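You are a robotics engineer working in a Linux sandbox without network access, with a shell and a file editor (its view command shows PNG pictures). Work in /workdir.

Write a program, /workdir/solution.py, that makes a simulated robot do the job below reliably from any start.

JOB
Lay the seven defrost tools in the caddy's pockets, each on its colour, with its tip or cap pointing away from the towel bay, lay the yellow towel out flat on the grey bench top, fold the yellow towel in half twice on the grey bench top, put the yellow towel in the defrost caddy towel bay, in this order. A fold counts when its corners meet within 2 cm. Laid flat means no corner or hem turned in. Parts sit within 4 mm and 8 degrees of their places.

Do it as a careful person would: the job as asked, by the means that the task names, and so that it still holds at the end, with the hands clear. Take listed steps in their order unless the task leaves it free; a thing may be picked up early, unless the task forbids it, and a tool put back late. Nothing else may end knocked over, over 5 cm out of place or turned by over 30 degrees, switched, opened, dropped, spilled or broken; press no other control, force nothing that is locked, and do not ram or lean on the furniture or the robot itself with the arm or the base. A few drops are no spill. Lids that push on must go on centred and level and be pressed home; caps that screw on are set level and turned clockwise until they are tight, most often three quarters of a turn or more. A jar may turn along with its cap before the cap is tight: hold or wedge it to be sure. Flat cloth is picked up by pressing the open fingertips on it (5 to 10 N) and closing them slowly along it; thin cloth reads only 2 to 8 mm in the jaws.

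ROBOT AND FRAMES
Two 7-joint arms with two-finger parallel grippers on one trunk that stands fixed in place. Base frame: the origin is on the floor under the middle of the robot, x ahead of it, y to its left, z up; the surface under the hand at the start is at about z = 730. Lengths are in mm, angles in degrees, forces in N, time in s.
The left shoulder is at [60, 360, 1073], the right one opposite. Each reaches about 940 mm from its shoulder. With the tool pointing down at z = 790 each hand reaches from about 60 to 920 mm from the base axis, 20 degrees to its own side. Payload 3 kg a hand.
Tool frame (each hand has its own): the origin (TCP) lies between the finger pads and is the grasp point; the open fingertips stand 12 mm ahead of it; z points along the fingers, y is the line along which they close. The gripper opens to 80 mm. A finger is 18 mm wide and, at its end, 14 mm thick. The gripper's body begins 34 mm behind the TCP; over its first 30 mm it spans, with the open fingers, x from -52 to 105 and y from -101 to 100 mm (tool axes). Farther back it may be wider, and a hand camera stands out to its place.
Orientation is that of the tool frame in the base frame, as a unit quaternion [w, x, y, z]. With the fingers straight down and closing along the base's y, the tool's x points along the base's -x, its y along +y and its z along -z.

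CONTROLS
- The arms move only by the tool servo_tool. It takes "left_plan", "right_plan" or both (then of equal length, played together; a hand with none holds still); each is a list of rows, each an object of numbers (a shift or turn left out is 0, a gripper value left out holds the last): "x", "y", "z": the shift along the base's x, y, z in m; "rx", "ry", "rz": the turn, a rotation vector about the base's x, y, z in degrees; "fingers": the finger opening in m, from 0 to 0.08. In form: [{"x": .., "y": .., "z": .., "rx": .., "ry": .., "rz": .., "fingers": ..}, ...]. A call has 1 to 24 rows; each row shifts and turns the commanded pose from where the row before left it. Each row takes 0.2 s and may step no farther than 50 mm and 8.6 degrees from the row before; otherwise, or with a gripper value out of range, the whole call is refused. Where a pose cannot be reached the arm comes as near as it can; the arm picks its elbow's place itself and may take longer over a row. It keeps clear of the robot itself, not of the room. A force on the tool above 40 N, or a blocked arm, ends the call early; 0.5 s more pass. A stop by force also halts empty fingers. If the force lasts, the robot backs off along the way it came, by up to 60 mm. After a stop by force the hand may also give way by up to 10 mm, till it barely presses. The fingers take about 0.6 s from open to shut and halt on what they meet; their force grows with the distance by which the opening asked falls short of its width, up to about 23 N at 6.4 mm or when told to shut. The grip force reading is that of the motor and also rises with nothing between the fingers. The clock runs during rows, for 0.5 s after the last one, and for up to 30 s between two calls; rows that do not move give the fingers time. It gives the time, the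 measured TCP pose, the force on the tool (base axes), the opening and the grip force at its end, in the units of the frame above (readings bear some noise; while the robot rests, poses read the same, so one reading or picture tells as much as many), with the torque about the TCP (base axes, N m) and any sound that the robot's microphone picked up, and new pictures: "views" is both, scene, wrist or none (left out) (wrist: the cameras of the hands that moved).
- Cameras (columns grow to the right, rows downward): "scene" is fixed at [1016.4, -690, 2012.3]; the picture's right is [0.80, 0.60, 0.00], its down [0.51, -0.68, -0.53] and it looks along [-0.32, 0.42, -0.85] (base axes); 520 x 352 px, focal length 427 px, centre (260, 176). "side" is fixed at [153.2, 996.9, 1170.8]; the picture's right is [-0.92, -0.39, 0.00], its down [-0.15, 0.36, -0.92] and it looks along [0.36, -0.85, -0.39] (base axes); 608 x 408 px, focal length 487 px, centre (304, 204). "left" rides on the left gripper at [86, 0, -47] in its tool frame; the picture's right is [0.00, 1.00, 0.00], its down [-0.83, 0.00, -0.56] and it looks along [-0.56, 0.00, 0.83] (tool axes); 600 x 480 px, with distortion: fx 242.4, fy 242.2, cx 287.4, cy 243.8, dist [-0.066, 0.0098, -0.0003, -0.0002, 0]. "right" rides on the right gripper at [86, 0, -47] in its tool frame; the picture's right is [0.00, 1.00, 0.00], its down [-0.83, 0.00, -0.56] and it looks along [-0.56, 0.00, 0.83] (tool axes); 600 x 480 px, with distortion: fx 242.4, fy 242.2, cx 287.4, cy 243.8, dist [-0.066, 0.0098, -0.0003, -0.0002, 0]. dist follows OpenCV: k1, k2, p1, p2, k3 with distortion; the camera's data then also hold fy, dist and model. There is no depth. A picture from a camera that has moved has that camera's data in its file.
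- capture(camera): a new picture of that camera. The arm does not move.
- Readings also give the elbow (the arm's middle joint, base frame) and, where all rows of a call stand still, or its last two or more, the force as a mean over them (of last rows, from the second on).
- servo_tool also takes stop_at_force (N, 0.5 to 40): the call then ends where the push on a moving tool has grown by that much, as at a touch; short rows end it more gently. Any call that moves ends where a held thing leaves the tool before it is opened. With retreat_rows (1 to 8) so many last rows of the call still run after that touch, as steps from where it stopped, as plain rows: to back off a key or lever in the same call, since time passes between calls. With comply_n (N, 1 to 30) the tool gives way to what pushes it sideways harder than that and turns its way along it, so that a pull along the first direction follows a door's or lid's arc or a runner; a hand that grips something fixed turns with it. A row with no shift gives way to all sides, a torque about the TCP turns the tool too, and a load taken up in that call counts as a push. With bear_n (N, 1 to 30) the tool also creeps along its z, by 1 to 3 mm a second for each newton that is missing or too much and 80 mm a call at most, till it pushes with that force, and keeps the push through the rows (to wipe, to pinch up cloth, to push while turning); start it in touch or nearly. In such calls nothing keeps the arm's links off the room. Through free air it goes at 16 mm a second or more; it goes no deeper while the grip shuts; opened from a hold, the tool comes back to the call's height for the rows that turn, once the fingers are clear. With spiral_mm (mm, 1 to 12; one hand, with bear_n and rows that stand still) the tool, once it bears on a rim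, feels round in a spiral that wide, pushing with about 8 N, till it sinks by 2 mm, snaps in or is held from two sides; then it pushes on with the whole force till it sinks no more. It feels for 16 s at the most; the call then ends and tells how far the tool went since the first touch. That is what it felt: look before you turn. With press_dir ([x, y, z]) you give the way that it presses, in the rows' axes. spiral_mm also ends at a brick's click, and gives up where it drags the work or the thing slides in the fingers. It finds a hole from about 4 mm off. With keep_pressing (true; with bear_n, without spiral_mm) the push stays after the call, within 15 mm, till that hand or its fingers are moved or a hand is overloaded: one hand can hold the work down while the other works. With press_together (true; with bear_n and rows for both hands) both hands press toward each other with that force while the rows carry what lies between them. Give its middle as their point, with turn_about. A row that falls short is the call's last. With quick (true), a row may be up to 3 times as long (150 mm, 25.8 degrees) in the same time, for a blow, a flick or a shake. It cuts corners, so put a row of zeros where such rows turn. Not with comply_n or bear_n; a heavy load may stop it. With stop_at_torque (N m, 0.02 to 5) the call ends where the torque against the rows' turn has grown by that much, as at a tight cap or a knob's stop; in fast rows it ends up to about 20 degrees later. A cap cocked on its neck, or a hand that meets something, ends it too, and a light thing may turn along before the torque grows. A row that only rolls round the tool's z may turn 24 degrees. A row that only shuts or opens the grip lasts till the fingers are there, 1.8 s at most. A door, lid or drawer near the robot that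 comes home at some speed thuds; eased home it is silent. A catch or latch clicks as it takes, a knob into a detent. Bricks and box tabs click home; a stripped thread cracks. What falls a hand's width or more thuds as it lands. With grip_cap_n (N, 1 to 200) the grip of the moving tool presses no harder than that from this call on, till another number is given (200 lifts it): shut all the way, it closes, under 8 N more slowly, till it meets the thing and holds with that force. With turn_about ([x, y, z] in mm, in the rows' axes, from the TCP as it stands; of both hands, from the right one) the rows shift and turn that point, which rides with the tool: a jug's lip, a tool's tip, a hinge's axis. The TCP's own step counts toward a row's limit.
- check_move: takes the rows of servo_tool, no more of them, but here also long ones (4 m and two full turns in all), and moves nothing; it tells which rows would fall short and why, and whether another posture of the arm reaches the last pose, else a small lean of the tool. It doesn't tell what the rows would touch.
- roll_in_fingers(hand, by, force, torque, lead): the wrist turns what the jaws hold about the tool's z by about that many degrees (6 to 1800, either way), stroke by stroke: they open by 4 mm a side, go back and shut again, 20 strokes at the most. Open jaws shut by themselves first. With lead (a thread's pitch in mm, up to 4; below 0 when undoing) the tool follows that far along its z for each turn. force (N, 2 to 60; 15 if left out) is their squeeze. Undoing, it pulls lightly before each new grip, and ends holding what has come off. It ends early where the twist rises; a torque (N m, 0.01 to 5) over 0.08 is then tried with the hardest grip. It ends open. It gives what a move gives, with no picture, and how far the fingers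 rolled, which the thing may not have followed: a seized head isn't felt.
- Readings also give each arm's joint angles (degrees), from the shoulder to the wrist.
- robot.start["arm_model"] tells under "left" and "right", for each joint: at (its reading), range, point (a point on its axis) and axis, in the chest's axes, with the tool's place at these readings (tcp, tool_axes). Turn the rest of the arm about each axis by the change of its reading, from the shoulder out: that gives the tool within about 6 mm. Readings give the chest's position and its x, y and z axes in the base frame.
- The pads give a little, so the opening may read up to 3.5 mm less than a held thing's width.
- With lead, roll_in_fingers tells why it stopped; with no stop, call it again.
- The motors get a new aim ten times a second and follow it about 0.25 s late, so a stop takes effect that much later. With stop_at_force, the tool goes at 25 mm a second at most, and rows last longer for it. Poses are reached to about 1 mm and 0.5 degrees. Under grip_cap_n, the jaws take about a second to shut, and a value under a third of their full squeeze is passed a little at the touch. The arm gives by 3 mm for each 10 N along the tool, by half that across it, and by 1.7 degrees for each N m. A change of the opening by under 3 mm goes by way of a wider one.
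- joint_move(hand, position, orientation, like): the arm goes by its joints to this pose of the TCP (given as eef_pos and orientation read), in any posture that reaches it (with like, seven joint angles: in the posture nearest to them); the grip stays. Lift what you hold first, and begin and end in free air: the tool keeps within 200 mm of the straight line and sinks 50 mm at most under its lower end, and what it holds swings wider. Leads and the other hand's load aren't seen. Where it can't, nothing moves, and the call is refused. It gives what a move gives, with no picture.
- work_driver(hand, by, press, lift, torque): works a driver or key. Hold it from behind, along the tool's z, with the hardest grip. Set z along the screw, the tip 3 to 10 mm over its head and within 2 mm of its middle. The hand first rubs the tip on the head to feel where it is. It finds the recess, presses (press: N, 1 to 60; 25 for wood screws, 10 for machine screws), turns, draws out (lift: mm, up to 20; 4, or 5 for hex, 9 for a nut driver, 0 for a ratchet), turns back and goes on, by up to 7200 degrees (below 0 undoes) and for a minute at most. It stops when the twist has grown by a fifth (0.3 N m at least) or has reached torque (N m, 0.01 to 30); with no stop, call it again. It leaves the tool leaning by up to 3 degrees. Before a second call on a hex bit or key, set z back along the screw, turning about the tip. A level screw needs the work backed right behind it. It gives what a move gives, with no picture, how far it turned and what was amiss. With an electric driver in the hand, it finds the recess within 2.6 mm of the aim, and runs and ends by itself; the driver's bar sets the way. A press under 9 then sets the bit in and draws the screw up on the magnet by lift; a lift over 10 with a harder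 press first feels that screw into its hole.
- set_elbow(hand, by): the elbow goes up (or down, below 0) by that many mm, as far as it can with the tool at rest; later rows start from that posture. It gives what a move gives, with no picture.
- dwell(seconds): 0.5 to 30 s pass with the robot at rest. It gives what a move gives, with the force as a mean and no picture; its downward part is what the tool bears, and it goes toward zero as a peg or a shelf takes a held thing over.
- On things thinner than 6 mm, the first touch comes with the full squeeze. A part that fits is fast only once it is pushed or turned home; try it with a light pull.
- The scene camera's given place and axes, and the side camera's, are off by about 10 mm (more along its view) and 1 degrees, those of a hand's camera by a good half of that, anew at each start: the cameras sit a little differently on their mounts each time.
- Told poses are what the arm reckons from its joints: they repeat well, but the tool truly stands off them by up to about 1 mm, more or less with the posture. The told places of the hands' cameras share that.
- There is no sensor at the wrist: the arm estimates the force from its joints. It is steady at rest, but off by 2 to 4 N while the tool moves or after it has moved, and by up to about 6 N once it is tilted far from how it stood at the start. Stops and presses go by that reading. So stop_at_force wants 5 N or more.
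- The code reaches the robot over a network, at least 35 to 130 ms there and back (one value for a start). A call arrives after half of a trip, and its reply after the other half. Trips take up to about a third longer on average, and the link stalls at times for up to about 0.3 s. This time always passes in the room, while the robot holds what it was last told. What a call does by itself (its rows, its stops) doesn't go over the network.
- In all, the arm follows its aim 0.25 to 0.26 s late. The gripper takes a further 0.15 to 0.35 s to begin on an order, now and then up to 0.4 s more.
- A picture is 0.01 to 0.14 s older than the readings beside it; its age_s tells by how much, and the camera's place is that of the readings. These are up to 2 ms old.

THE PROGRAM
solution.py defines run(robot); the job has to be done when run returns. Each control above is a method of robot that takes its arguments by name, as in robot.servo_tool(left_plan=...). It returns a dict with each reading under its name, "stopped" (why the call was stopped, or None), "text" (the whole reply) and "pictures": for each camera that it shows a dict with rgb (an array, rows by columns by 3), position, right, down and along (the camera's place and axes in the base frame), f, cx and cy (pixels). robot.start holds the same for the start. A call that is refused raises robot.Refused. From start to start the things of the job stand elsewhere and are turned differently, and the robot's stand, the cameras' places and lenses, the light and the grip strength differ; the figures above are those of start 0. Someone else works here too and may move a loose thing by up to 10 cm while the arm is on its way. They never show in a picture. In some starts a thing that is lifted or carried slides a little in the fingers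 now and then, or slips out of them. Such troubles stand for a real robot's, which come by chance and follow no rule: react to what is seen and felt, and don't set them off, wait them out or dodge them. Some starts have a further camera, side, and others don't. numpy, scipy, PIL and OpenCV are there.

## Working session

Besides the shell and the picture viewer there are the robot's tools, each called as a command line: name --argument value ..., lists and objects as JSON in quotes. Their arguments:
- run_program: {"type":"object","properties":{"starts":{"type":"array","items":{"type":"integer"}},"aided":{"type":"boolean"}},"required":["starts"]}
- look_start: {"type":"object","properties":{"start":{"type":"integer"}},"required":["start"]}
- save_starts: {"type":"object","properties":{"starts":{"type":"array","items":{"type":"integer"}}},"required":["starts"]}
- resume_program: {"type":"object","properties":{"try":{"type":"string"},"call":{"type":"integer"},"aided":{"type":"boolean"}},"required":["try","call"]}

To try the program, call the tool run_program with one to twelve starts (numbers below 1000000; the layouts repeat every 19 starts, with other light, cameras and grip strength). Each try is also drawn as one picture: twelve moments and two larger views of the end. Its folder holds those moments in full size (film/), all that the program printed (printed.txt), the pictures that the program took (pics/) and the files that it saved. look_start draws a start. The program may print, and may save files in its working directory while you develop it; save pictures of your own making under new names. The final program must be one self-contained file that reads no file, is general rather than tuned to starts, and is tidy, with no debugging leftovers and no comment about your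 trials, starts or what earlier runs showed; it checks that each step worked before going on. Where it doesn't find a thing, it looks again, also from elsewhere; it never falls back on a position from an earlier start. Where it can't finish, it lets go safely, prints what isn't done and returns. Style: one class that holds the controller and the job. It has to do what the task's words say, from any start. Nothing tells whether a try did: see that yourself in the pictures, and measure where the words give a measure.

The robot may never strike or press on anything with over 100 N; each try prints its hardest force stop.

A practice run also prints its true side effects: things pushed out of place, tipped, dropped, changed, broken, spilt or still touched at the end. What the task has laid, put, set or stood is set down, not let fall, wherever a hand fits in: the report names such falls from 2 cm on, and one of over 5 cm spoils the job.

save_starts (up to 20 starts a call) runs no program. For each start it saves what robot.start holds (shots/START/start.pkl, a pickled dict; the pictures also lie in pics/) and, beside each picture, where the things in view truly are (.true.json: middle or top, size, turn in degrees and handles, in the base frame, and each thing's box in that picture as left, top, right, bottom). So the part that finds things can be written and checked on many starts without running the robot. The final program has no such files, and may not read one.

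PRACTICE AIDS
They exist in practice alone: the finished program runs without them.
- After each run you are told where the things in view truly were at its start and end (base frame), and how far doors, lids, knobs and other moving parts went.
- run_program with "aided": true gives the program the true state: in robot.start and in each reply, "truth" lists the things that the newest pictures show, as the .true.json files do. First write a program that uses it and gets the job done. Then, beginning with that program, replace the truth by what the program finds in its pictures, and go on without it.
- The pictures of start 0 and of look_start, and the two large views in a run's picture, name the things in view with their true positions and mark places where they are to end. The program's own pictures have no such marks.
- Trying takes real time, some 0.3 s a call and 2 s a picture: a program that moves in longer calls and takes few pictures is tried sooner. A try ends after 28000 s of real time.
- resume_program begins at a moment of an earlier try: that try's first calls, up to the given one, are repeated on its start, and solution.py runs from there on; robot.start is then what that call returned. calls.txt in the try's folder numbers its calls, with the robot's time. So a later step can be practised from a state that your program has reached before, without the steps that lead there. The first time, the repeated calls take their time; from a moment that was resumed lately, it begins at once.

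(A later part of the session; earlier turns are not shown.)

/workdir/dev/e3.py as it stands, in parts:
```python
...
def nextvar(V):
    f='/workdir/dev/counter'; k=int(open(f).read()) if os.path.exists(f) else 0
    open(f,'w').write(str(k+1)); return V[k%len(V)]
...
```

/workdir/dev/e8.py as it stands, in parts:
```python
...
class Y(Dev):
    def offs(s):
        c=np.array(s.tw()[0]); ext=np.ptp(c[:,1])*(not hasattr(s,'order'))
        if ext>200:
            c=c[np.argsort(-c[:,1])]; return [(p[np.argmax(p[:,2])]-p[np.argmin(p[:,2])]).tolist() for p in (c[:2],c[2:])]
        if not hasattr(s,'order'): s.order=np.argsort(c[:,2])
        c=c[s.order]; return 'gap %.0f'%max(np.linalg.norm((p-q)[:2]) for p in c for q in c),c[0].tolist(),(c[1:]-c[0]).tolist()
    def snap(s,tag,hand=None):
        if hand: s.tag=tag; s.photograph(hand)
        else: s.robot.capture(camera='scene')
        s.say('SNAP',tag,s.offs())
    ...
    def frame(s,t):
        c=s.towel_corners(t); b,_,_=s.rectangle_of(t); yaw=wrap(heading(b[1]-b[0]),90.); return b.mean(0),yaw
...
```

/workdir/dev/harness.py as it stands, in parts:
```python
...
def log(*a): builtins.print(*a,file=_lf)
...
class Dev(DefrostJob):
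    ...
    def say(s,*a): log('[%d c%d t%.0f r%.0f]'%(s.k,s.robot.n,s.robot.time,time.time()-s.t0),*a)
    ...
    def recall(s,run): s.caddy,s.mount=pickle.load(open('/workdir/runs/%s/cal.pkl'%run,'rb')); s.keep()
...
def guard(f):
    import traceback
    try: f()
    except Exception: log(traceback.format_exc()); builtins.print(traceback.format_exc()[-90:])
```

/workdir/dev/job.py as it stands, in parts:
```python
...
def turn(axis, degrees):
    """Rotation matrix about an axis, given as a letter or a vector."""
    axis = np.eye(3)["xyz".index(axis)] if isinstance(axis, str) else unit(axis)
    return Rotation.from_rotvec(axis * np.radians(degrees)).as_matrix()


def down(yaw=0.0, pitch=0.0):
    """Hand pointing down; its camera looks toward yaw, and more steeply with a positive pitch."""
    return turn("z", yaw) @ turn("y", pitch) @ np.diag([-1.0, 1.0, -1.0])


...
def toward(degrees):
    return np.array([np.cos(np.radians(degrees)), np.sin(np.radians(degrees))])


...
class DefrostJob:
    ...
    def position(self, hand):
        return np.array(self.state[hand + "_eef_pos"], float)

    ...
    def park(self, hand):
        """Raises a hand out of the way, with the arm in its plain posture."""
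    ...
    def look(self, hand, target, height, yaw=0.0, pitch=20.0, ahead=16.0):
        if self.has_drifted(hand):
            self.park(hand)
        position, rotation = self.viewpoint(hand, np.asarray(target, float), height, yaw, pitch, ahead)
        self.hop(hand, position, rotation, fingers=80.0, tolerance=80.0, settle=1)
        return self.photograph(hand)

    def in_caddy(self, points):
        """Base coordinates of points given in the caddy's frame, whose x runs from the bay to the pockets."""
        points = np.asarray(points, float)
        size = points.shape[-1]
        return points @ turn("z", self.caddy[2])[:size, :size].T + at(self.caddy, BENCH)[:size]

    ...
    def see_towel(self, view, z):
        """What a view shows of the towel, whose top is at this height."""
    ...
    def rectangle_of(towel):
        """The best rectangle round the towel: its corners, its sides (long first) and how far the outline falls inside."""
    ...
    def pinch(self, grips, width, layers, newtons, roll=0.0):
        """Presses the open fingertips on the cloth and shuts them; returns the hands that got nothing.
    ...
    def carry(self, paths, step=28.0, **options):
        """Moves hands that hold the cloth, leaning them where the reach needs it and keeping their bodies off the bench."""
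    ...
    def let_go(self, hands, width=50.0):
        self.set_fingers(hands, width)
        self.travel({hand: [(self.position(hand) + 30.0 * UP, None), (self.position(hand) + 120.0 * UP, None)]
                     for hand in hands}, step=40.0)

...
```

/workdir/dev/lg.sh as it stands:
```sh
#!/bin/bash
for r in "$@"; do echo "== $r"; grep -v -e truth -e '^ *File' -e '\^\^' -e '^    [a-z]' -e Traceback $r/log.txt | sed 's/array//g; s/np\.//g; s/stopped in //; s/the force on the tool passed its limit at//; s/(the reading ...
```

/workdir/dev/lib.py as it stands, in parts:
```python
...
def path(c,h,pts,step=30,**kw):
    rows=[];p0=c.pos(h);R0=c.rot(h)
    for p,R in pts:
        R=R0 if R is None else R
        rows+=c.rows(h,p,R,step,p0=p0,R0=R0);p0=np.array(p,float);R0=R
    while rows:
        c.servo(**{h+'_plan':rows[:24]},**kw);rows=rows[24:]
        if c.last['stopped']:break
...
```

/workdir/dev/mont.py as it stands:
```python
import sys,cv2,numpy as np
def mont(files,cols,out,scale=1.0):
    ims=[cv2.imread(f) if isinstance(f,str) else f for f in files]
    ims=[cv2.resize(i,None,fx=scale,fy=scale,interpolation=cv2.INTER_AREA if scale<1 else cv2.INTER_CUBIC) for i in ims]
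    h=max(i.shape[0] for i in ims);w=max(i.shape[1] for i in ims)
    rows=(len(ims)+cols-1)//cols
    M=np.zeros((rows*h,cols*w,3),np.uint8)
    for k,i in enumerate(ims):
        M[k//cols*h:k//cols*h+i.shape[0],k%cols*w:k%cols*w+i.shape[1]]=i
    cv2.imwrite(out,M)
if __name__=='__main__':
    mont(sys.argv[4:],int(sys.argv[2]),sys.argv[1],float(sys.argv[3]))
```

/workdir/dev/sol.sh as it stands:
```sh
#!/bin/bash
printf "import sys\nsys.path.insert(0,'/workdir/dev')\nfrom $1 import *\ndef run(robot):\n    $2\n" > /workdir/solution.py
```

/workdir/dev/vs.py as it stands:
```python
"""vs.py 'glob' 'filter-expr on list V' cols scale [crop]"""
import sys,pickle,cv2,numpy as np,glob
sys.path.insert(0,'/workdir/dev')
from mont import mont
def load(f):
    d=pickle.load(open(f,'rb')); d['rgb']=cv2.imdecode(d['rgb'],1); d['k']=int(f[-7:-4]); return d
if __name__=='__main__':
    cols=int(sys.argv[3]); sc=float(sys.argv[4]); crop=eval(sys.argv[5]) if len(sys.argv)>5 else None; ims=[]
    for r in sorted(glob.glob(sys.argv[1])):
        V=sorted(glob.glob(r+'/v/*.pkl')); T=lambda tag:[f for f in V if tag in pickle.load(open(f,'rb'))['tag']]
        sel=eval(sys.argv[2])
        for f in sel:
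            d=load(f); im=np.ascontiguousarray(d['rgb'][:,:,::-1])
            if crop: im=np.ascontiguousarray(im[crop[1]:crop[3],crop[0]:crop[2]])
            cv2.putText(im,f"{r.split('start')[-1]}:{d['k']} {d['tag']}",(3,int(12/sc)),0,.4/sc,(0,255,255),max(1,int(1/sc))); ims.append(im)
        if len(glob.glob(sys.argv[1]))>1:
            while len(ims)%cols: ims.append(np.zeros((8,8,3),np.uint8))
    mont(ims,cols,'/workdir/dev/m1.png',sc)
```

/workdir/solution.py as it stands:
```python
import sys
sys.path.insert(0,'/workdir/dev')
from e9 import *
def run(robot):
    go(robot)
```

```bash
cd /workdir; cat dev/seetools.py; cat dev/shapes.py; cat dev/e5.py
```

```text
    # ----------------------------------------------------- seeing the tools

    def colour_map(self, view, colour):
        """How surely each pixel has this colour, from 0 to 1; "clear" marks what the hand does not cover."""
        maps = view.setdefault("maps", {})
        if not maps:
            rgb = maps["rgb"] = cv2.GaussianBlur(view["rgb"].astype(np.float32), (0, 0), 0.7)
            maps["hue"], _, maps["value"] = cv2.split(cv2.cvtColor(rgb, cv2.COLOR_RGB2HSV))
            maps["saturation"] = (maps["value"] - rgb.min(2)) / (maps["value"] + 8.0)
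            maps["clear"] = (self.unblocked(view) > 0).astype(np.float32)
        if colour not in maps:
            value, saturation = maps["value"], maps["saturation"]
            chroma = value * saturation
            if colour in HUES:
                hue, stray, least = HUES[colour]
                terms = [(stray - np.abs(wrap(maps["hue"] - hue))) / 8.0, (value - 12.0) / 10.0,
                         np.maximum((saturation - least) / 0.16, (chroma - 85.0) / 30.0)]
            elif colour == "black":
                ground = cv2.morphologyEx(value, cv2.MORPH_CLOSE, np.ones((101, 101), np.uint8))
                terms = [(0.42 + ground / 2500.0 - value / (ground + 4.0)) / 0.24, (32.0 + 0.06 * value - chroma) / 16.0]
            elif colour == "textured":
                pale = maps["rgb"].min(2)
                ripple = cv2.GaussianBlur(np.abs(pale - cv2.medianBlur(pale.astype(np.uint8), 7)), (0, 0), 2.0)
                terms = [ripple / (cv2.GaussianBlur(value, (0, 0), 2.0) + 20.0) / 0.035 - 1.0]
            elif colour == "lettered":
                smooth = cv2.GaussianBlur(value, (0, 0), 0.7)
                ground = cv2.morphologyEx(smooth, cv2.MORPH_CLOSE, np.ones((9, 9), np.uint8))
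                terms = [cv2.GaussianBlur((ground - smooth) / (ground + 10.0), (0, 0), 2.0) / 0.02 - 1.0]
            else:
                limit = 14.0 + 0.12 * value + 28.0 * np.clip(1.5 - np.abs(maps["hue"] - 215.0) / 30.0, 0.0, 1.0)
                terms = [(limit - chroma) / 16.0, (value - 30.0) / 30.0]
            maps[colour] = np.prod([np.clip(0.5 + term, 0.0, 1.0) for term in terms], axis=0)
        return maps[colour]

    def draw_tool(self, view, name, pose):
        """An image that numbers the tool's parts from 1 where they show, and each part's outline as corners and pixels."""
        place, rotation = pose
        shapes = [corners for _, corners in SHAPES[name]]
        eye = (self.camera(view)[0] - place) @ rotation
        body = shapes[0].max(0) - 0.1
        order = [1] + [2 * np.any((part.min(0) > body) & (eye > part.min(0))) for part in shapes[1:]]
        pixels = self.project(view, CORNERS[name] @ rotation.T + place).astype(np.float32)
        pixels = np.split(pixels, np.cumsum([len(part) for part in shapes]))
        image, outlines = np.zeros(view["rgb"].shape[:2], np.uint8), {}
        for index in np.argsort(order, kind="stable"):
            hull = cv2.convexHull(pixels[index], returnPoints=False)[:, 0]
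            cv2.fillConvexPoly(image, np.round(8 * pixels[index][hull]).astype(np.int32), int(index) + 1, shift=3)
            outlines[index] = (shapes[index][hull], pixels[index][hull])
        return image, outlines

    def colour_match(self, views, name, pose):
        """How well the colours agree inside the tool's outline: as a sum over the pixels, and as a share of them."""
        total, hits, count = 0.0, 0.0, 1.0
        for view in views:
            image, _ = self.draw_tool(view, name, pose)
            x, y, width, height = cv2.boundingRect(image)
            window = np.s_[y:y + height, x:x + width]
            for number, (colour, _) in enumerate(SHAPES[name], 1):
                inside = (image[window] == number) * self.colour_map(view, "clear")[window]
                inside *= 4.0 if colour == "lettered" else 1.0
                found = (inside * self.colour_map(view, colour)[window]).sum()
                total += found - inside.sum() * (0.75 if colour == "white" else 0.4)
                hits, count = hits + found, count + inside.sum()
        return total, hits / count

    def tool_edges(self, view, name, pose, reach):
        """Points on the tool's outline, the directions across it, how far off the picture's edge lies and how clear it is."""
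        image, outlines = self.draw_tool(view, name, pose)
        colours = np.array([""] + [colour for colour, _ in SHAPES[name]])
        steps = np.arange(-reach - 3.0, reach + 3.01, 0.5)
        found = [(np.zeros((0, 3)), np.zeros((0, 2)), np.zeros(0), np.zeros(0))]
        for index, (corners, pixels) in outlines.items():
            sides = np.roll(pixels, -1, 0) - pixels
            lengths = np.maximum(np.linalg.norm(sides, axis=1), 1e-3)
            marks = np.interp(np.arange(0.0, min(lengths.sum(), 2000.0), 3.0), np.append(0.0, np.cumsum(lengths)),
                              np.arange(len(sides) + 1))
            side = np.minimum(marks.astype(int), len(sides) - 1)
            points = corners[side] + (marks - side)[:, None] * (np.roll(corners, -1, 0) - corners)[side]
            across = (sides[:, ::-1] * (1.0, -1.0) / lengths[:, None])[side]
            centres = self.project(view, points @ pose[1].T + pose[0])
            lines = (centres[:, None] + steps[:, None] * across[:, None]).astype(np.float32)

            def sample(picture, mode=cv2.INTER_LINEAR):
                return cv2.remap(picture, lines[..., 0], lines[..., 1], mode)

            colour, middle = colours[index + 1], len(steps) // 2
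            numbers = sample(image, cv2.INTER_NEAREST)
            shown = (numbers[:, middle - 3] == index + 1) & (colours[numbers[:, middle + 4]] != colour)
            shown &= (sample(self.colour_map(view, "clear")).min(1) > 0.5) & (colour != "lettered")
            if colour == "black":
                shown &= ~self.in_pocket(self.on_plane(view, lines[:, middle + 4], RIM), name, POCKET_MARGIN + 0.5)
            own = sample(self.colour_map(view, colours[1] if colour == "textured" else colour))
            rgb = np.sqrt(sample(self.colour_map(view, "rgb")) + 8.0)
            slope = np.linalg.norm(rgb[:, 8:-4] - rgb[:, 4:-8], axis=2)
            inner, outer = own[:, :-12], own[:, 12:]
            if colour == "textured":
                shown &= numbers[:, middle + 4] == 1
                clarity = slope * np.maximum(outer - inner, 0.0) ** 0.5
            elif colour == "white":
                clarity = slope * inner
            elif colour == "black":
                clarity = np.maximum((rgb[:, 8:-4] - rgb[:, 4:-8]).sum(2), 0.0) * 0.6 * inner ** 0.5
            else:
                clarity = slope * np.maximum(inner - outer, 0.0) ** 0.5
            best = (clarity * (1.0 - 0.3 * (steps[6:-6] / reach) ** 2)).argmax(1)
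            rows, near = np.arange(len(best))[:, None], np.clip(best[:, None] + np.arange(-2, 3), 0, slope.shape[1] - 1)
            offsets = (steps[6:-6][near] * slope[rows, near] ** 3).sum(1) / (slope[rows, near] ** 3 + 1e-9).sum(1)
            clarity = np.clip(clarity[rows[:, 0], best] - 0.25, 0.0, 1.0)
            found.append((points[shown], across[shown], offsets[shown], clarity[shown]))
        return [np.concatenate(column) for column in zip(*found)]

    def fit_tool(self, views, name, pose, reaches=(10.0, 7.0, 5.0, 3.0, 2.0), spread=(20.0, 20.0, 8.0, 8.0, 8.0, 20.0)):
        """Moves a pose till the tool's outline lies on the edges in the views; also gives the share of it that does.

        The spread says how far the pose may be off: shifts along and turns about the tool's axes.
        """
        def shifted(base, change):
            return base[0] + base[1] @ change[:3], base[1] @ Rotation.from_rotvec(change[3:], degrees=True).as_matrix()

        total, stiffness, share = np.zeros(6), 25.0 / np.square(spread), 0.0
        for reach in reaches:
            poses = [shifted(pose, change) for change in np.eye(7, 6, -1) * 0.1]
            slopes, offsets, clarity = [], [], []
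            for view in views:
                points, across, *edges = self.tool_edges(view, name, pose, reach)
                pixels = self.project(view, np.array([points @ rotation.T + place for place, rotation in poses]))
                slopes.append(((pixels[1:] - pixels[0]) * across).sum(2).T / 0.1)
                offsets.append(edges[0])
                clarity.append(edges[1])
            slopes, offsets, clarity = (np.concatenate(column) for column in (slopes, offsets, clarity))
            if clarity.sum() < 10.0:
                return pose, 0.0
            change = np.zeros(6)
            for scale in (reach, reach / 2, max(reach / 4, 0.8), max(reach / 6, 0.8)):
                weights = clarity / (1.0 + ((offsets - slopes @ change) / scale) ** 2)
                change = np.linalg.solve((slopes.T * weights) @ slopes + np.diag(stiffness),
                                         (slopes.T * weights) @ offsets - stiffness * total)
            pose, total = shifted(pose, change), total + change
            share = float(np.mean(clarity * np.exp(-0.5 * (offsets - slopes @ change) ** 2)))
        return pose, share

    def colour_patches(self, views, colour, low, size, floor, hidden):
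        """Middles of the patches of a colour on which the views agree for tools at this level, likeliest first."""
        hits, seen, scale = 0.0, 0.0, 2.0
        for view in views:
            clear = self.colour_map(view, "clear")
            free = np.prod([clear] + [cv2.dilate(self.draw_tool(view, *tool)[0], np.ones((7, 7), np.uint8)) == 0
                                      for tool in hidden], axis=0).astype(np.float32)
            both = self.from_above(view, np.dstack([self.colour_map(view, colour) * free, clear]), low, size, scale, floor + 17)
            hits, seen = hits + both[..., 0], seen + both[..., 1]
        evidence = cv2.GaussianBlur(hits / np.maximum(seen, min(len(views), 2.0)), (0, 0), 1.2)
        count, labels = cv2.connectedComponents((evidence > 0.56).astype(np.uint8))
        patches = []
        for cells in (np.argwhere(labels == label) for label in range(1, count)):
            middle, sides, _ = cv2.minAreaRect(cells.astype(np.float32))
            if len(cells) >= 20 and max(sides) * scale < 170.0:
                middle = low + scale * np.array(middle)
                patches.append((self.over_pockets(middle), -min(len(cells), 200), -evidence[tuple(cells.T)].mean(), middle))
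        return [patch[-1] for patch in sorted(patches, key=lambda patch: patch[:3])]

    def in_pocket(self, points, name, margin):
        x, y, length, width, _ = POCKETS[name]
        return np.all(np.abs(self.from_caddy(points[:, :2]) - (x, y)) < np.array([length, width]) / 2 + margin, axis=1)

    def over_pockets(self, xy):
        x, y = self.from_caddy(xy[:2])
        return bool(30.0 < x < 170.0 and abs(y) < 132.0)

    @staticmethod
    def middle_of(name, pose=(np.zeros(3), np.eye(3))):
        return pose[0] + pose[1][:, 2] * SHAPES[name][0][1][:, 2].max() / 2

    def pose_at(self, views, name, patch, floor, thorough):
        """The tool's likeliest pose at a patch of its colour, and a score for it, which is over 1 for a clear sight."""
        floor = max(floor, POCKET_FLOOR) if self.over_pockets(patch) else floor
        level, anchor = max(floor, BENCH + 4.0) + self.middle_of(name)[2], SOUGHT[name][1]

        def slid(yaw, roll=0, pitch=0):
            rotation = turn("z", yaw) @ turn("y", pitch) @ turn("x", roll)
            poses = [(at(patch - (anchor + shift) * toward(yaw), level) - rotation @ self.middle_of(name), rotation)
                     for shift in (-21.0, -10.0, 0.0, 10.0)]
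            return max(((self.colour_match(views, name, pose)[0], pose) for pose in poses), key=lambda found: found[0])

        matches = {yaw: slid(yaw)[0] for yaw in range(0, 360, 15)}
        first = max(matches, key=matches.get)
        yaws = [first, max((yaw for yaw in matches if abs(wrap(yaw - first)) > 140), key=matches.get)]
        if thorough:
            shares = {yaw: self.fit_tool(views, name, slid(yaw, 180)[1], (14.0, 10.0, 6.0, 3.0))[1] for yaw in matches}
            yaws = {*yaws, *sorted(shares, key=shares.get)[-3:]}
        fits = []
        for yaw in yaws:
            for rest in ((0, 0), (90, 0), (-90, 0), (180, UPTURNED_PITCH.get(name, 0))):
                pose = slid(yaw, *rest)[1]
                for reaches in ((14.0, 10.0, 8.0),) * thorough + ((12.0, 9.0, 6.0), (5.0, 3.0, 2.0)):
                    pose, share = self.fit_tool(views, name, pose, reaches)
                tilt, (total, agreement) = angle_between(pose[1][:, 2], UP), self.colour_match(views, name, pose)
                lowest = (CORNERS[name] @ pose[1][2]).min() + pose[0][2]
                if total > 0 and abs(pose[1][2, 0]) < 0.68 and min(floor, POCKET_FLOOR) - 7.0 < lowest < RIM + 26.0:
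                    as_before = name in self.tools and np.trace(pose[1].T @ self.tools[name][1]) > 2.6
                    fits.append((pose, share + agreement - 0.4 - 0.03 * round(tilt / 90.0) + 0.03 * as_before, total))
        most = max((total for _, _, total in fits), default=1.0)
        return max(((pose, score + 0.5 * (total / most - 1.0)) for pose, score, total in fits), key=lambda fit: fit[1],
                   default=(None, 0.0))

    def find_tool(self, views, name, low, size, dismissed=()):
        """Searches a part of the bench in these views, a second time if the sight is not clear; gives the pose or None."""
        colour = SOUGHT[name][0]
        hidden = [(other, pose) for other, pose in self.tools.items()
                  if other != name and any(colour == part[0] for part in SHAPES[other])]
        patches = [(patch, floor) for floor in (BENCH, RIM + 4.0)
                   for patch in self.colour_patches(views, colour, np.asarray(low, float), size, floor, hidden)[:5]]
        best, least = None, 0.0
        for thorough in (False, True):
            for patch, floor in patches if least < 1.12 else ():
                pose, score = self.pose_at(views, name, patch, floor, thorough)
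                if pose is None or any(np.linalg.norm(pose[0][:2] - place) < 25.0 for place in dismissed):
                    continue
                if score > max(least, 0.8 + 0.12 * self.over_pockets(patch) + 0.1 * thorough):
                    best, least = pose, score
                if least > 1.2:
                    break
        return best


def block(start, end, width, height, bevel=2.5):
    """Corners of a box with bevelled edges that lies along x on the plane z = 0."""
    half = np.array([end - start, width, height]) / 2
    signs = np.array(list(np.ndindex(2, 2, 2))) * 2 - 1
    return np.vstack([signs * (half - bevel * (1 - axis)) for axis in np.eye(3)]) + ((start + end) / 2, 0, height / 2)


def taper(*sections):
    """Corners of a body given by its cross sections (x, width, bottom, top)."""
    return np.array([(x, side * width / 2, z) for x, width, *levels in sections for side in (-1, 1) for z in levels], float)


# Each tool's convex parts with their colours, the body first; labels and bristles count as "textured".
# The tool lies on z = 0 and its tip points along x.
SHAPES = {
    "door wedge": [("blue", taper((-25, 22, 0, 24), (-7.5, 22, 0, 24), (25, 22, 0, 5)))],
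    "drain bung": [("black", block(-30, -2, 22, 22)), ("black", block(-2, 30, 13.5, 13.5))],
    "de-icer spray": [("white", block(-50, 22, 34, 22)), ("blue", block(22, 50, 20.5, 18)),
                      ("textured", taper((-39.5, 15.5, 22), (11, 15.5, 22)))],
    "probe thermometer": [("red", block(-55, 3, 28, 20)), ("black", block(3, 55, 10, 10)),
                          ("textured", taper((-22, 20.5, 20), (-9.5, 20.5, 20)))],
    "seal wax stick": [("orange", block(-40, 8, 24, 20)), ("white", block(8, 40, 24, 20)),
                       ("lettered", taper((-32.5, 5.5, 20), (0, 5.5, 20)))],
    "seal brush": [("green", block(-60, 60, 18, 17.5)), ("textured", taper((17, 13.5, 17.5, 30), (56, 13.5, 17.5, 30)))],
    "frost scraper": [("yellow", block(-60, 12, 22, 20)), ("yellow", taper((12, 22, 0, 16), (60, 40, 0, 2)))],
}
CORNERS = {name: np.vstack([corners for _, corners in parts]) for name, parts in SHAPES.items()}
UPTURNED_PITCH = {"door wedge": 30, "seal brush": -8}  # how a tool slopes when it rests upside down
# Each colour's hue, how far it may stray, and the saturation that tells it from the surroundings.
HUES = {"red": (347.0, 17.0, 0.32), "orange": (21.0, 16.0, 0.34), "yellow": (57.0, 20.0, 0.3),
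        "green": (138.0, 24.0, 0.46), "blue": (226.0, 20.0, 0.69)}
# The colour that each tool is sought by, and where along the tool it shows most. Tools that share one come in this order.
SOUGHT = {"probe thermometer": ("red", -26.0), "de-icer spray": ("blue", 36.0), "seal wax stick": ("orange", -16.0),
          "seal brush": ("green", -10.0), "frost scraper": ("yellow", 0.0), "door wedge": ("blue", 0.0),
          "drain bung": ("black", 0.0)}
# Where along each long tool the right hand takes it over from the left.
HANDOVER = {"de-icer spray": 12.0, "probe thermometer": 30.0, "seal wax stick": 29.0, "seal brush": 6.0, "frost scraper": 4.0}
# Where along each tool the fingers may go, and how many mm of room each place is worth less than the best.
GRIPS = {
    "door wedge": ((-10, 0), (-15, 0.5), (-4, 1)),
    "drain bung": ((-14, 0), (-20, 0.8), (-8, 0.8), (12, 4)),
    "de-icer spray": ((-10, 0), (-20, 0.5), (2, 0.5), (-30, 1.5), (12, 1.5), (-42, 3), (36, 3)),
    "probe thermometer": ((-18, 0), (-9, 0.5), (-28, 0.5), (-38, 1.5), (-47, 3)),
    "seal wax stick": ((-4, 0), (-14, 0.5), (20, 1), (-24, 1.5), (-32, 2.5), (31, 2.5)),
    "seal brush": ((0, 0), (-12, 0.5), (-24, 1), (-36, 2), (-50, 3), (30, 2), (48, 3)),
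    "frost scraper": ((-6, 0), (-16, 0.5), (-28, 1), (-40, 2), (-50, 3)),
}
from harness import *
def rpy(R): return Rotation.from_matrix(R).as_euler('ZYX',degrees=True)
class Tool(Dev):
    maxgoes=30; goes=0
    def err(s,n,pose=None):
        pose=pose or s.tools.get(n); t=s.robot.truth.get(n)
        if pose is None or t is None: return 'NONE'
        c=pose[0]+pose[1][:,2]*t['size'][2]/2; y=rpy(pose[1])
        bad=np.linalg.norm(c-t['centre'])>6 or t['tilt']<60 and abs(wrap(y[0]-t['yaw']-90))>8 or abs(angle_between(pose[1][:,2],UP)-t['tilt'])>14
        return '%s %s dy %.0f p %.0f r %.0f T%d'%('BAD' if bad else 'ok',c-t['centre'],wrap(y[0]-t['yaw']-90),y[1],y[2],t['tilt'])
    def survey(s,names,*a):
        s.tag='survey'; super().survey(names,*a)
        s.say('  survey',[(n,s.err(n)) for n in names if s.err(n)[:2]!='ok'])
    def inspect(s,n):
        s.goes+=1
        if s.goes>s.maxgoes: raise KeyboardInterrupt
        s.tag='ins '+n; v=super().inspect(n); e=s.err(n); s.note=[n.split()[-1],'at',s.tools[n][0].astype(int),e if e[:2]!='ok' else e.split()[-1]]; s.tag='hover '+n
        if s.is_home(n): s.say('HOME',*s.note)
        return v
    def plan_grip(s,*a): s.g=super().plan_grip(*a); return s.g
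    def grip_tool(s,n,v):
        try: st=super().grip_tool(n,v)
        except Trouble: s.say('MISS',*s.note,s.g['choice'][0].__name__,s.g['choice'][1],'room %.1f'%s.g['room'],s.opening('left')); raise
        s.say(st.__name__,*s.note,'room %.1f got %.1f'%(s.g['room'],s.opening('left'))); return st
    def see_in_hand(s,n):
        s.tag='held '+n; held=s.held['left']; super().see_in_hand(n); h=s.held['left']; e=s.err(n,s.held_pose('left'))
        if h is held or e[:2]!='ok': s.say('  held','KEPT' if h is held else '',h[0]-held[0],e)
    def check_pockets(s):
        s.tag='check'; super().check_pockets(); b=s.robot.truth['defrost caddy towel bay']['top']; out=[]
        for n in SHAPES:
            t=s.robot.truth[n]; d=np.array(t['centre'])-(b[0]+72+POCKETS[n][0],b[1]+POCKETS[n][1],746+t['size'][2]/2)
            if not s.is_home(n) or np.linalg.norm(d)>3.2 or abs(t['yaw']+90)>4 or t['tilt']>4: out.append((n,s.is_home(n),s.err(n),d,t['yaw']+90))
        s.say('CHECK',out)
    def free_hands(s,n): s.say('  free',list(s.held)); super().free_hands(n)
def go(robot,most=13):
    j=Tool(robot); j.maxgoes=most
    def f():
        j.calibrate()
        try: j.pack_tools()
        except KeyboardInterrupt: pass
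        j.say('DONE',[n for n in SHAPES if not j.is_home(n)])
    guard(f)
```

```bash
cd /workdir; cat > dev/e10.py <<'E'
from e8 import *
class W(Y):
    def tr3(s,t,gx=-30.,gy=66.,w=60.,n=22.,low=30.,dest=None,on=0,stretch=0.,lean=0.,marks=((100,117),(45,68),(0,38)),up=191.,snaps=False,cy=0.):
        m,y=s.frame(t); R=turn('z',y)[:2,:2]; sg={'left':1.,'right':-1.}
        s.hop('right',at(m+R@(gx,-gy-120),BENCH+170.),down(y+90),tolerance=60.)
        s.pinch({h:(m+R@(gx,cy+k*gy),y-90*k,toward(y)) for h,k in sg.items()},w,4+on,n)
        if snaps: s.snap('pinched')
        c=s.in_caddy(BAY_CENTRE)[:2] if dest is None else np.array(dest,float); floor=BAY_FLOOR if dest is None else BENCH
        def P(c,y,a,z,k): return at(c+turn('z',y)[:2,:2]@(gx+a,cy+k*(gy+stretch)),z),down(y-90*k)
        s.carry({h:[P(m,y,32,BENCH+93,k),P(m,y,63,BENCH+up+4,k),P(c,0,marks[0][0],floor+up,k)] for h,k in sg.items()},settle=2)
        if snaps: s.snap('hang')
        s.carry({h:[P(c,0,a,floor+z,k) for a,z in (*marks,(marks[-1][0],low))] for h,k in sg.items()},step=15.)
        s.say('  at',s.position('left'),s.position('right'))
        if snaps: s.snap('down','left')
        s.let_go(HANDS,70.); s.park('right'); s.tag='landed'; t=s.see_towel(s.look('left',c+(20,0),270.),floor+12); b,sd,f=s.rectangle_of(t); m,y=s.frame(t)
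        s.say('LANDED',sd,'fault %.0f yaw %.0f'%(f,y),m-c,s.offs()); return t
def go(robot,code,run='017_start18'):
    j=W(robot); j.recall(run); code=nextvar(code) if isinstance(code,list) else code; log('CODE',code)
    guard(lambda:exec(code,{'j':j,'np':np}))
E
cat dev/e3.py | grep -A8 'def nextvar'; cat runs/040_*/log.txt | head -8; cat runs/032_start18/log.txt | tail -5; sed -n 130,140p runs/032_start18/calls.txt
dev/sol.sh e10 "go(robot,'t=j.find_towel((560.,-130.),260.,4); b=j.frame(t)[0]; t=j.tr3(t,snaps=True); t=j.tr3(t,dest=b,on=1)')"; cat solution.py
```

```text
def nextvar(V):
    f='/workdir/dev/counter'; k=int(open(f).read()) if os.path.exists(f) else 0
    open(f,'w').write(str(k+1)); return V[k%len(V)]
class Y(X):
    def grab(s,grips,w,layers,n,roll=0.,keep=0.,steps=2,unroll=0.):
        poses={}
        for h,(xy,yaw,inw) in grips.items():
            p=at(xy,BENCH+TIP+CLOTH*layers+3); R=turn(np.cross(at(inw,0),UP),roll)@down(yaw)
            p=p-at(R[:2,2]*TIP,0)
CODE t=j.find_towel((570,-120),260.,4); j.tr(t,g=(18,-84),out=90,tip=(18,100),short=5,roll=8.,n=22.,w=60.,extra=-12)
[1 c2 t0 r3] SEEN [207. 153.] fault 9 ('gap 9', [641, -21, 733], [[3, 3, 6], [3, 8, 11], [2, 3, 21]])
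[1 c10 t320 r52]   pinch [] [('left', array([ 594. , -192.9,  753.5]), 0, 15.8, 31.2)]
[1 c11 t0 r54] SNAP pinched ('gap 7', [645, -41, 733], [[3, 3, 6], [2, 7, 11], [1, 1, 21]])
[1 c14 t0 r87] SNAP hang ('gap 28', [540, 317, 792], [[2, 6, 15], [6, 10, 22], [10, 26, 41]])
[3 c17 t0 r114] SNAP down ('gap 11', [540, 305, 737], [[0, 2, 6], [2, 3, 11], [4, -8, 22]])
[4 c21 t0 r131] LANDED [210.6 158.7] fault 13 yaw -3 [2.1 0.1] ('gap 10', [540, 305, 737], [[0, 2, 6], [3, 4, 11], [5, -6, 21]])
[6 c41 t319 r316]   pinch [] [('left', array([605.6, -56.1, 756.9]), -35, 9.5, 34.6)]
[6 c42 t0 r317] SNAP pinched ('gap 8', [626, -42, 732], [[3, 2, 3], [3, 7, 7], [2, 2, 10]])
[6 c44 t0 r351] SNAP hang ('gap 59', [410, 82, 733], [[11, 38, 205], [15, 50, 213], [0, 59, 229]])
[6 c46 t0 r386] SNAP down [[-13, 11, 7], [-122, -182, 5]]
[7 c50 t0 r434] LANDED [265.  158.8] fault 37 yaw -11 [ -4.4 -33.1] [[-6, 25, 5], [-122, -183, 6]]
130 287.7 s servo_tool
131 290.9 s servo_tool
132 291.0 s capture
133 294.2 s servo_tool
134 299.8 s servo_tool
135 301.2 s servo_tool
136 302.8 s servo_tool
137 302.9 s capture
138 305.9 s servo_tool
139 309.5 s servo_tool
140 310.3 s servo_tool
import sys
sys.path.insert(0,'/workdir/dev')
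from e10 import *
def run(robot):
    go(robot,'t=j.find_towel((560.,-130.),260.,4); b=j.frame(t)[0]; t=j.tr3(t,snaps=True); t=j.tr3(t,dest=b,on=1)')
```

resume_program --try "032_start18" --call 137 --aided true

```text
start 18: the program ran to its end; ended at 396 s after 41 calls; force stops 0; side effects: none; picture: runs/043_start18/film.png
truly, at the start (base frame, mm): frost scraper middle [649.0, 404.0, 748.0], turned 73.0 degrees; seal brush middle [331.0, 458.0, 745.0], turned -2.0 degrees; de-icer spray middle [413.0, 455.0, 749.0], turned -141.0 degrees; drain bung middle [659.0, 499.0, 749.0], turned 27.0 degrees; door wedge middle [583.0, 582.0, 742.0], turned -105.0 degrees; probe thermometer middle [412.0, 618.0, 740.0], turned -76.0 degrees; seal wax stick middle [503.0, 465.0, 748.0], turned 0.0 degrees; yellow towel middle [718.0, -285.0, 758.0], its own corners [[677.0, -190.0, 736.0], [720.0, -312.0, 733.0], [732.0, -424.0, 733.0], [674.0, -233.0, 758.0]], 20% lying open; grey bench top top [725.0, -225.0, 730.0], turned -90.0 degrees; defrost caddy towel bay top [463.0, 220.0, 734.0], turned -90.0 degrees; defrost caddy middle [535.0, 220.0, 742.0], turned -90.0 degrees; tool board middle [535.0, 465.0, 734.0], turned -90.0 degrees; leaflet middle [895.0, 169.0, 863.0], turned -103.0 degrees
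truly, at the end (base frame, mm): frost scraper middle [649.0, 404.0, 748.0], turned 73.0 degrees; seal brush middle [331.0, 458.0, 745.0], turned -2.0 degrees; de-icer spray middle [413.0, 455.0, 749.0], turned -141.0 degrees; drain bung middle [659.0, 499.0, 749.0], turned 27.0 degrees; door wedge middle [583.0, 582.0, 742.0], turned -105.0 degrees; probe thermometer middle [412.0, 618.0, 740.0], turned -76.0 degrees; seal wax stick middle [503.0, 465.0, 748.0], turned 0.0 degrees; yellow towel middle [577.0, -109.0, 744.0], its own corners [[639.0, -11.0, 744.0], [647.0, -23.0, 740.0], [648.0, -25.0, 735.0], [649.0, -22.0, 753.0]], 24% lying open; grey bench top top [725.0, -225.0, 730.0], turned -90.0 degrees; defrost caddy towel bay top [463.0, 220.0, 734.0], turned -90.0 degrees; defrost caddy middle [535.0, 220.0, 742.0], turned -90.0 degrees; leaflet middle [895.0, 169.0, 863.0], turned -103.0 degrees
```

```bash
cd /workdir; W=220 dev/lg.sh runs/043_*
```

```text
== runs/043_start18
CODE t=j.find_towel((560.,-130.),260.,4); b=j.frame(t)[0]; t=j.tr3(t,snaps=True); t=j.tr3(t,dest=b,on=1)
[1 c2 t0 r3] SEEN [205.5 151.5] fault 8 ('gap 9', [641, -21, 733], [[3, 3, 6], [3, 8, 11], [2, 3, 21]])
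[1 c11 t323 r76] pinch [] [('left', ([544. , -44.3, 759. ]), -90, 17.5, 28.6), ('right', ([ 543.9, -173.1, 757.9]), 90, 16.0, 34.7)]
[1 c12 t0 r77] SNAP pinched ('gap 9', [624, -23, 733], [[2, 2, 7], [-1, 9, 12], [-4, 3, 22]])
[1 c14 t0 r105] SNAP hang ('gap 21', [551, 302, 819], [[4, 3, 5], [0, 12, 17], [20, 5, 22]])
[1 c15 t332 r129] at [434. 286.8 765.6] [435.3 155. 766.8]
[2 c16 t0 r131] SNAP down ('gap 16', [522, 304, 741], [[-2, 2, 5], [-10, 12, 7], [-10, 7, 17]])
 straighten left [-101.8, 18.4, 106.0, 157.9, -35.2, 32.1, -53.9] [-54.5, -38.6, 40.1, 151.7, 26.8, 62.3, -34.5]
[3 c23 t0 r176] LANDED [216. 151.4] fault 31 yaw 0 [-7.7 -0.9] ('gap 15', [523, 304, 738], [[1, 1, 6], [-4, 11, 11], [7, 1, 20]])
[3 c32 t368 r255] pinch [] [('left', ([427.7, 284.7, 762.5]), -90, 18.5, 30.6), ('right', ([429. , 155. , 759.5]), 90, 20.5, 33.2)]
[3 c34 t377 r335] at [544.2 -42.9 762.5] [ 544.3 -174.3 761.2]
 straighten left [-12.0, 47.5, 58.9, 106.3, -49.7, 56.7, -20.7] [-37.8, -32.6, 24.5, 152.5, 15.2, 58.7, -24.8]
[4 c41 t0 r383] LANDED [214. 149.] fault 25 yaw 1 [ 8.7 -0.9] ('gap 17', [648, -25, 735], [[-1, 2, 5], [-9, 14, 9], [1, 3, 18]])
```

```bash
cd /workdir; ls runs/043_start18/pics; python3 - <<'E'
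import sys; sys.path.insert(0,'dev')
import pickle,cv2,numpy as np,glob
from vs import load
from mont import mont
ims=[np.ascontiguousarray(load(f)['rgb'][:,:,::-1]) for f in sorted(glob.glob('runs/043_start18/v/*.pkl'))]
sc=[cv2.resize(cv2.imread(f)[60:260,130:380],(600,480),interpolation=cv2.INTER_CUBIC) for f in sorted(glob.glob('runs/043_start18/pics/*scene.png'))[-2:]]
mont(ims+sc,3,'/workdir/dev/m1.png',1)
E
```

```text
169_right.json
169_right.png
171_right.json
171_right.png
182_scene.json
182_scene.png
184_scene.json
184_scene.png
186_left.json
186_left.png
194_left.json
194_left.png
214_left.json
214_left.png
```

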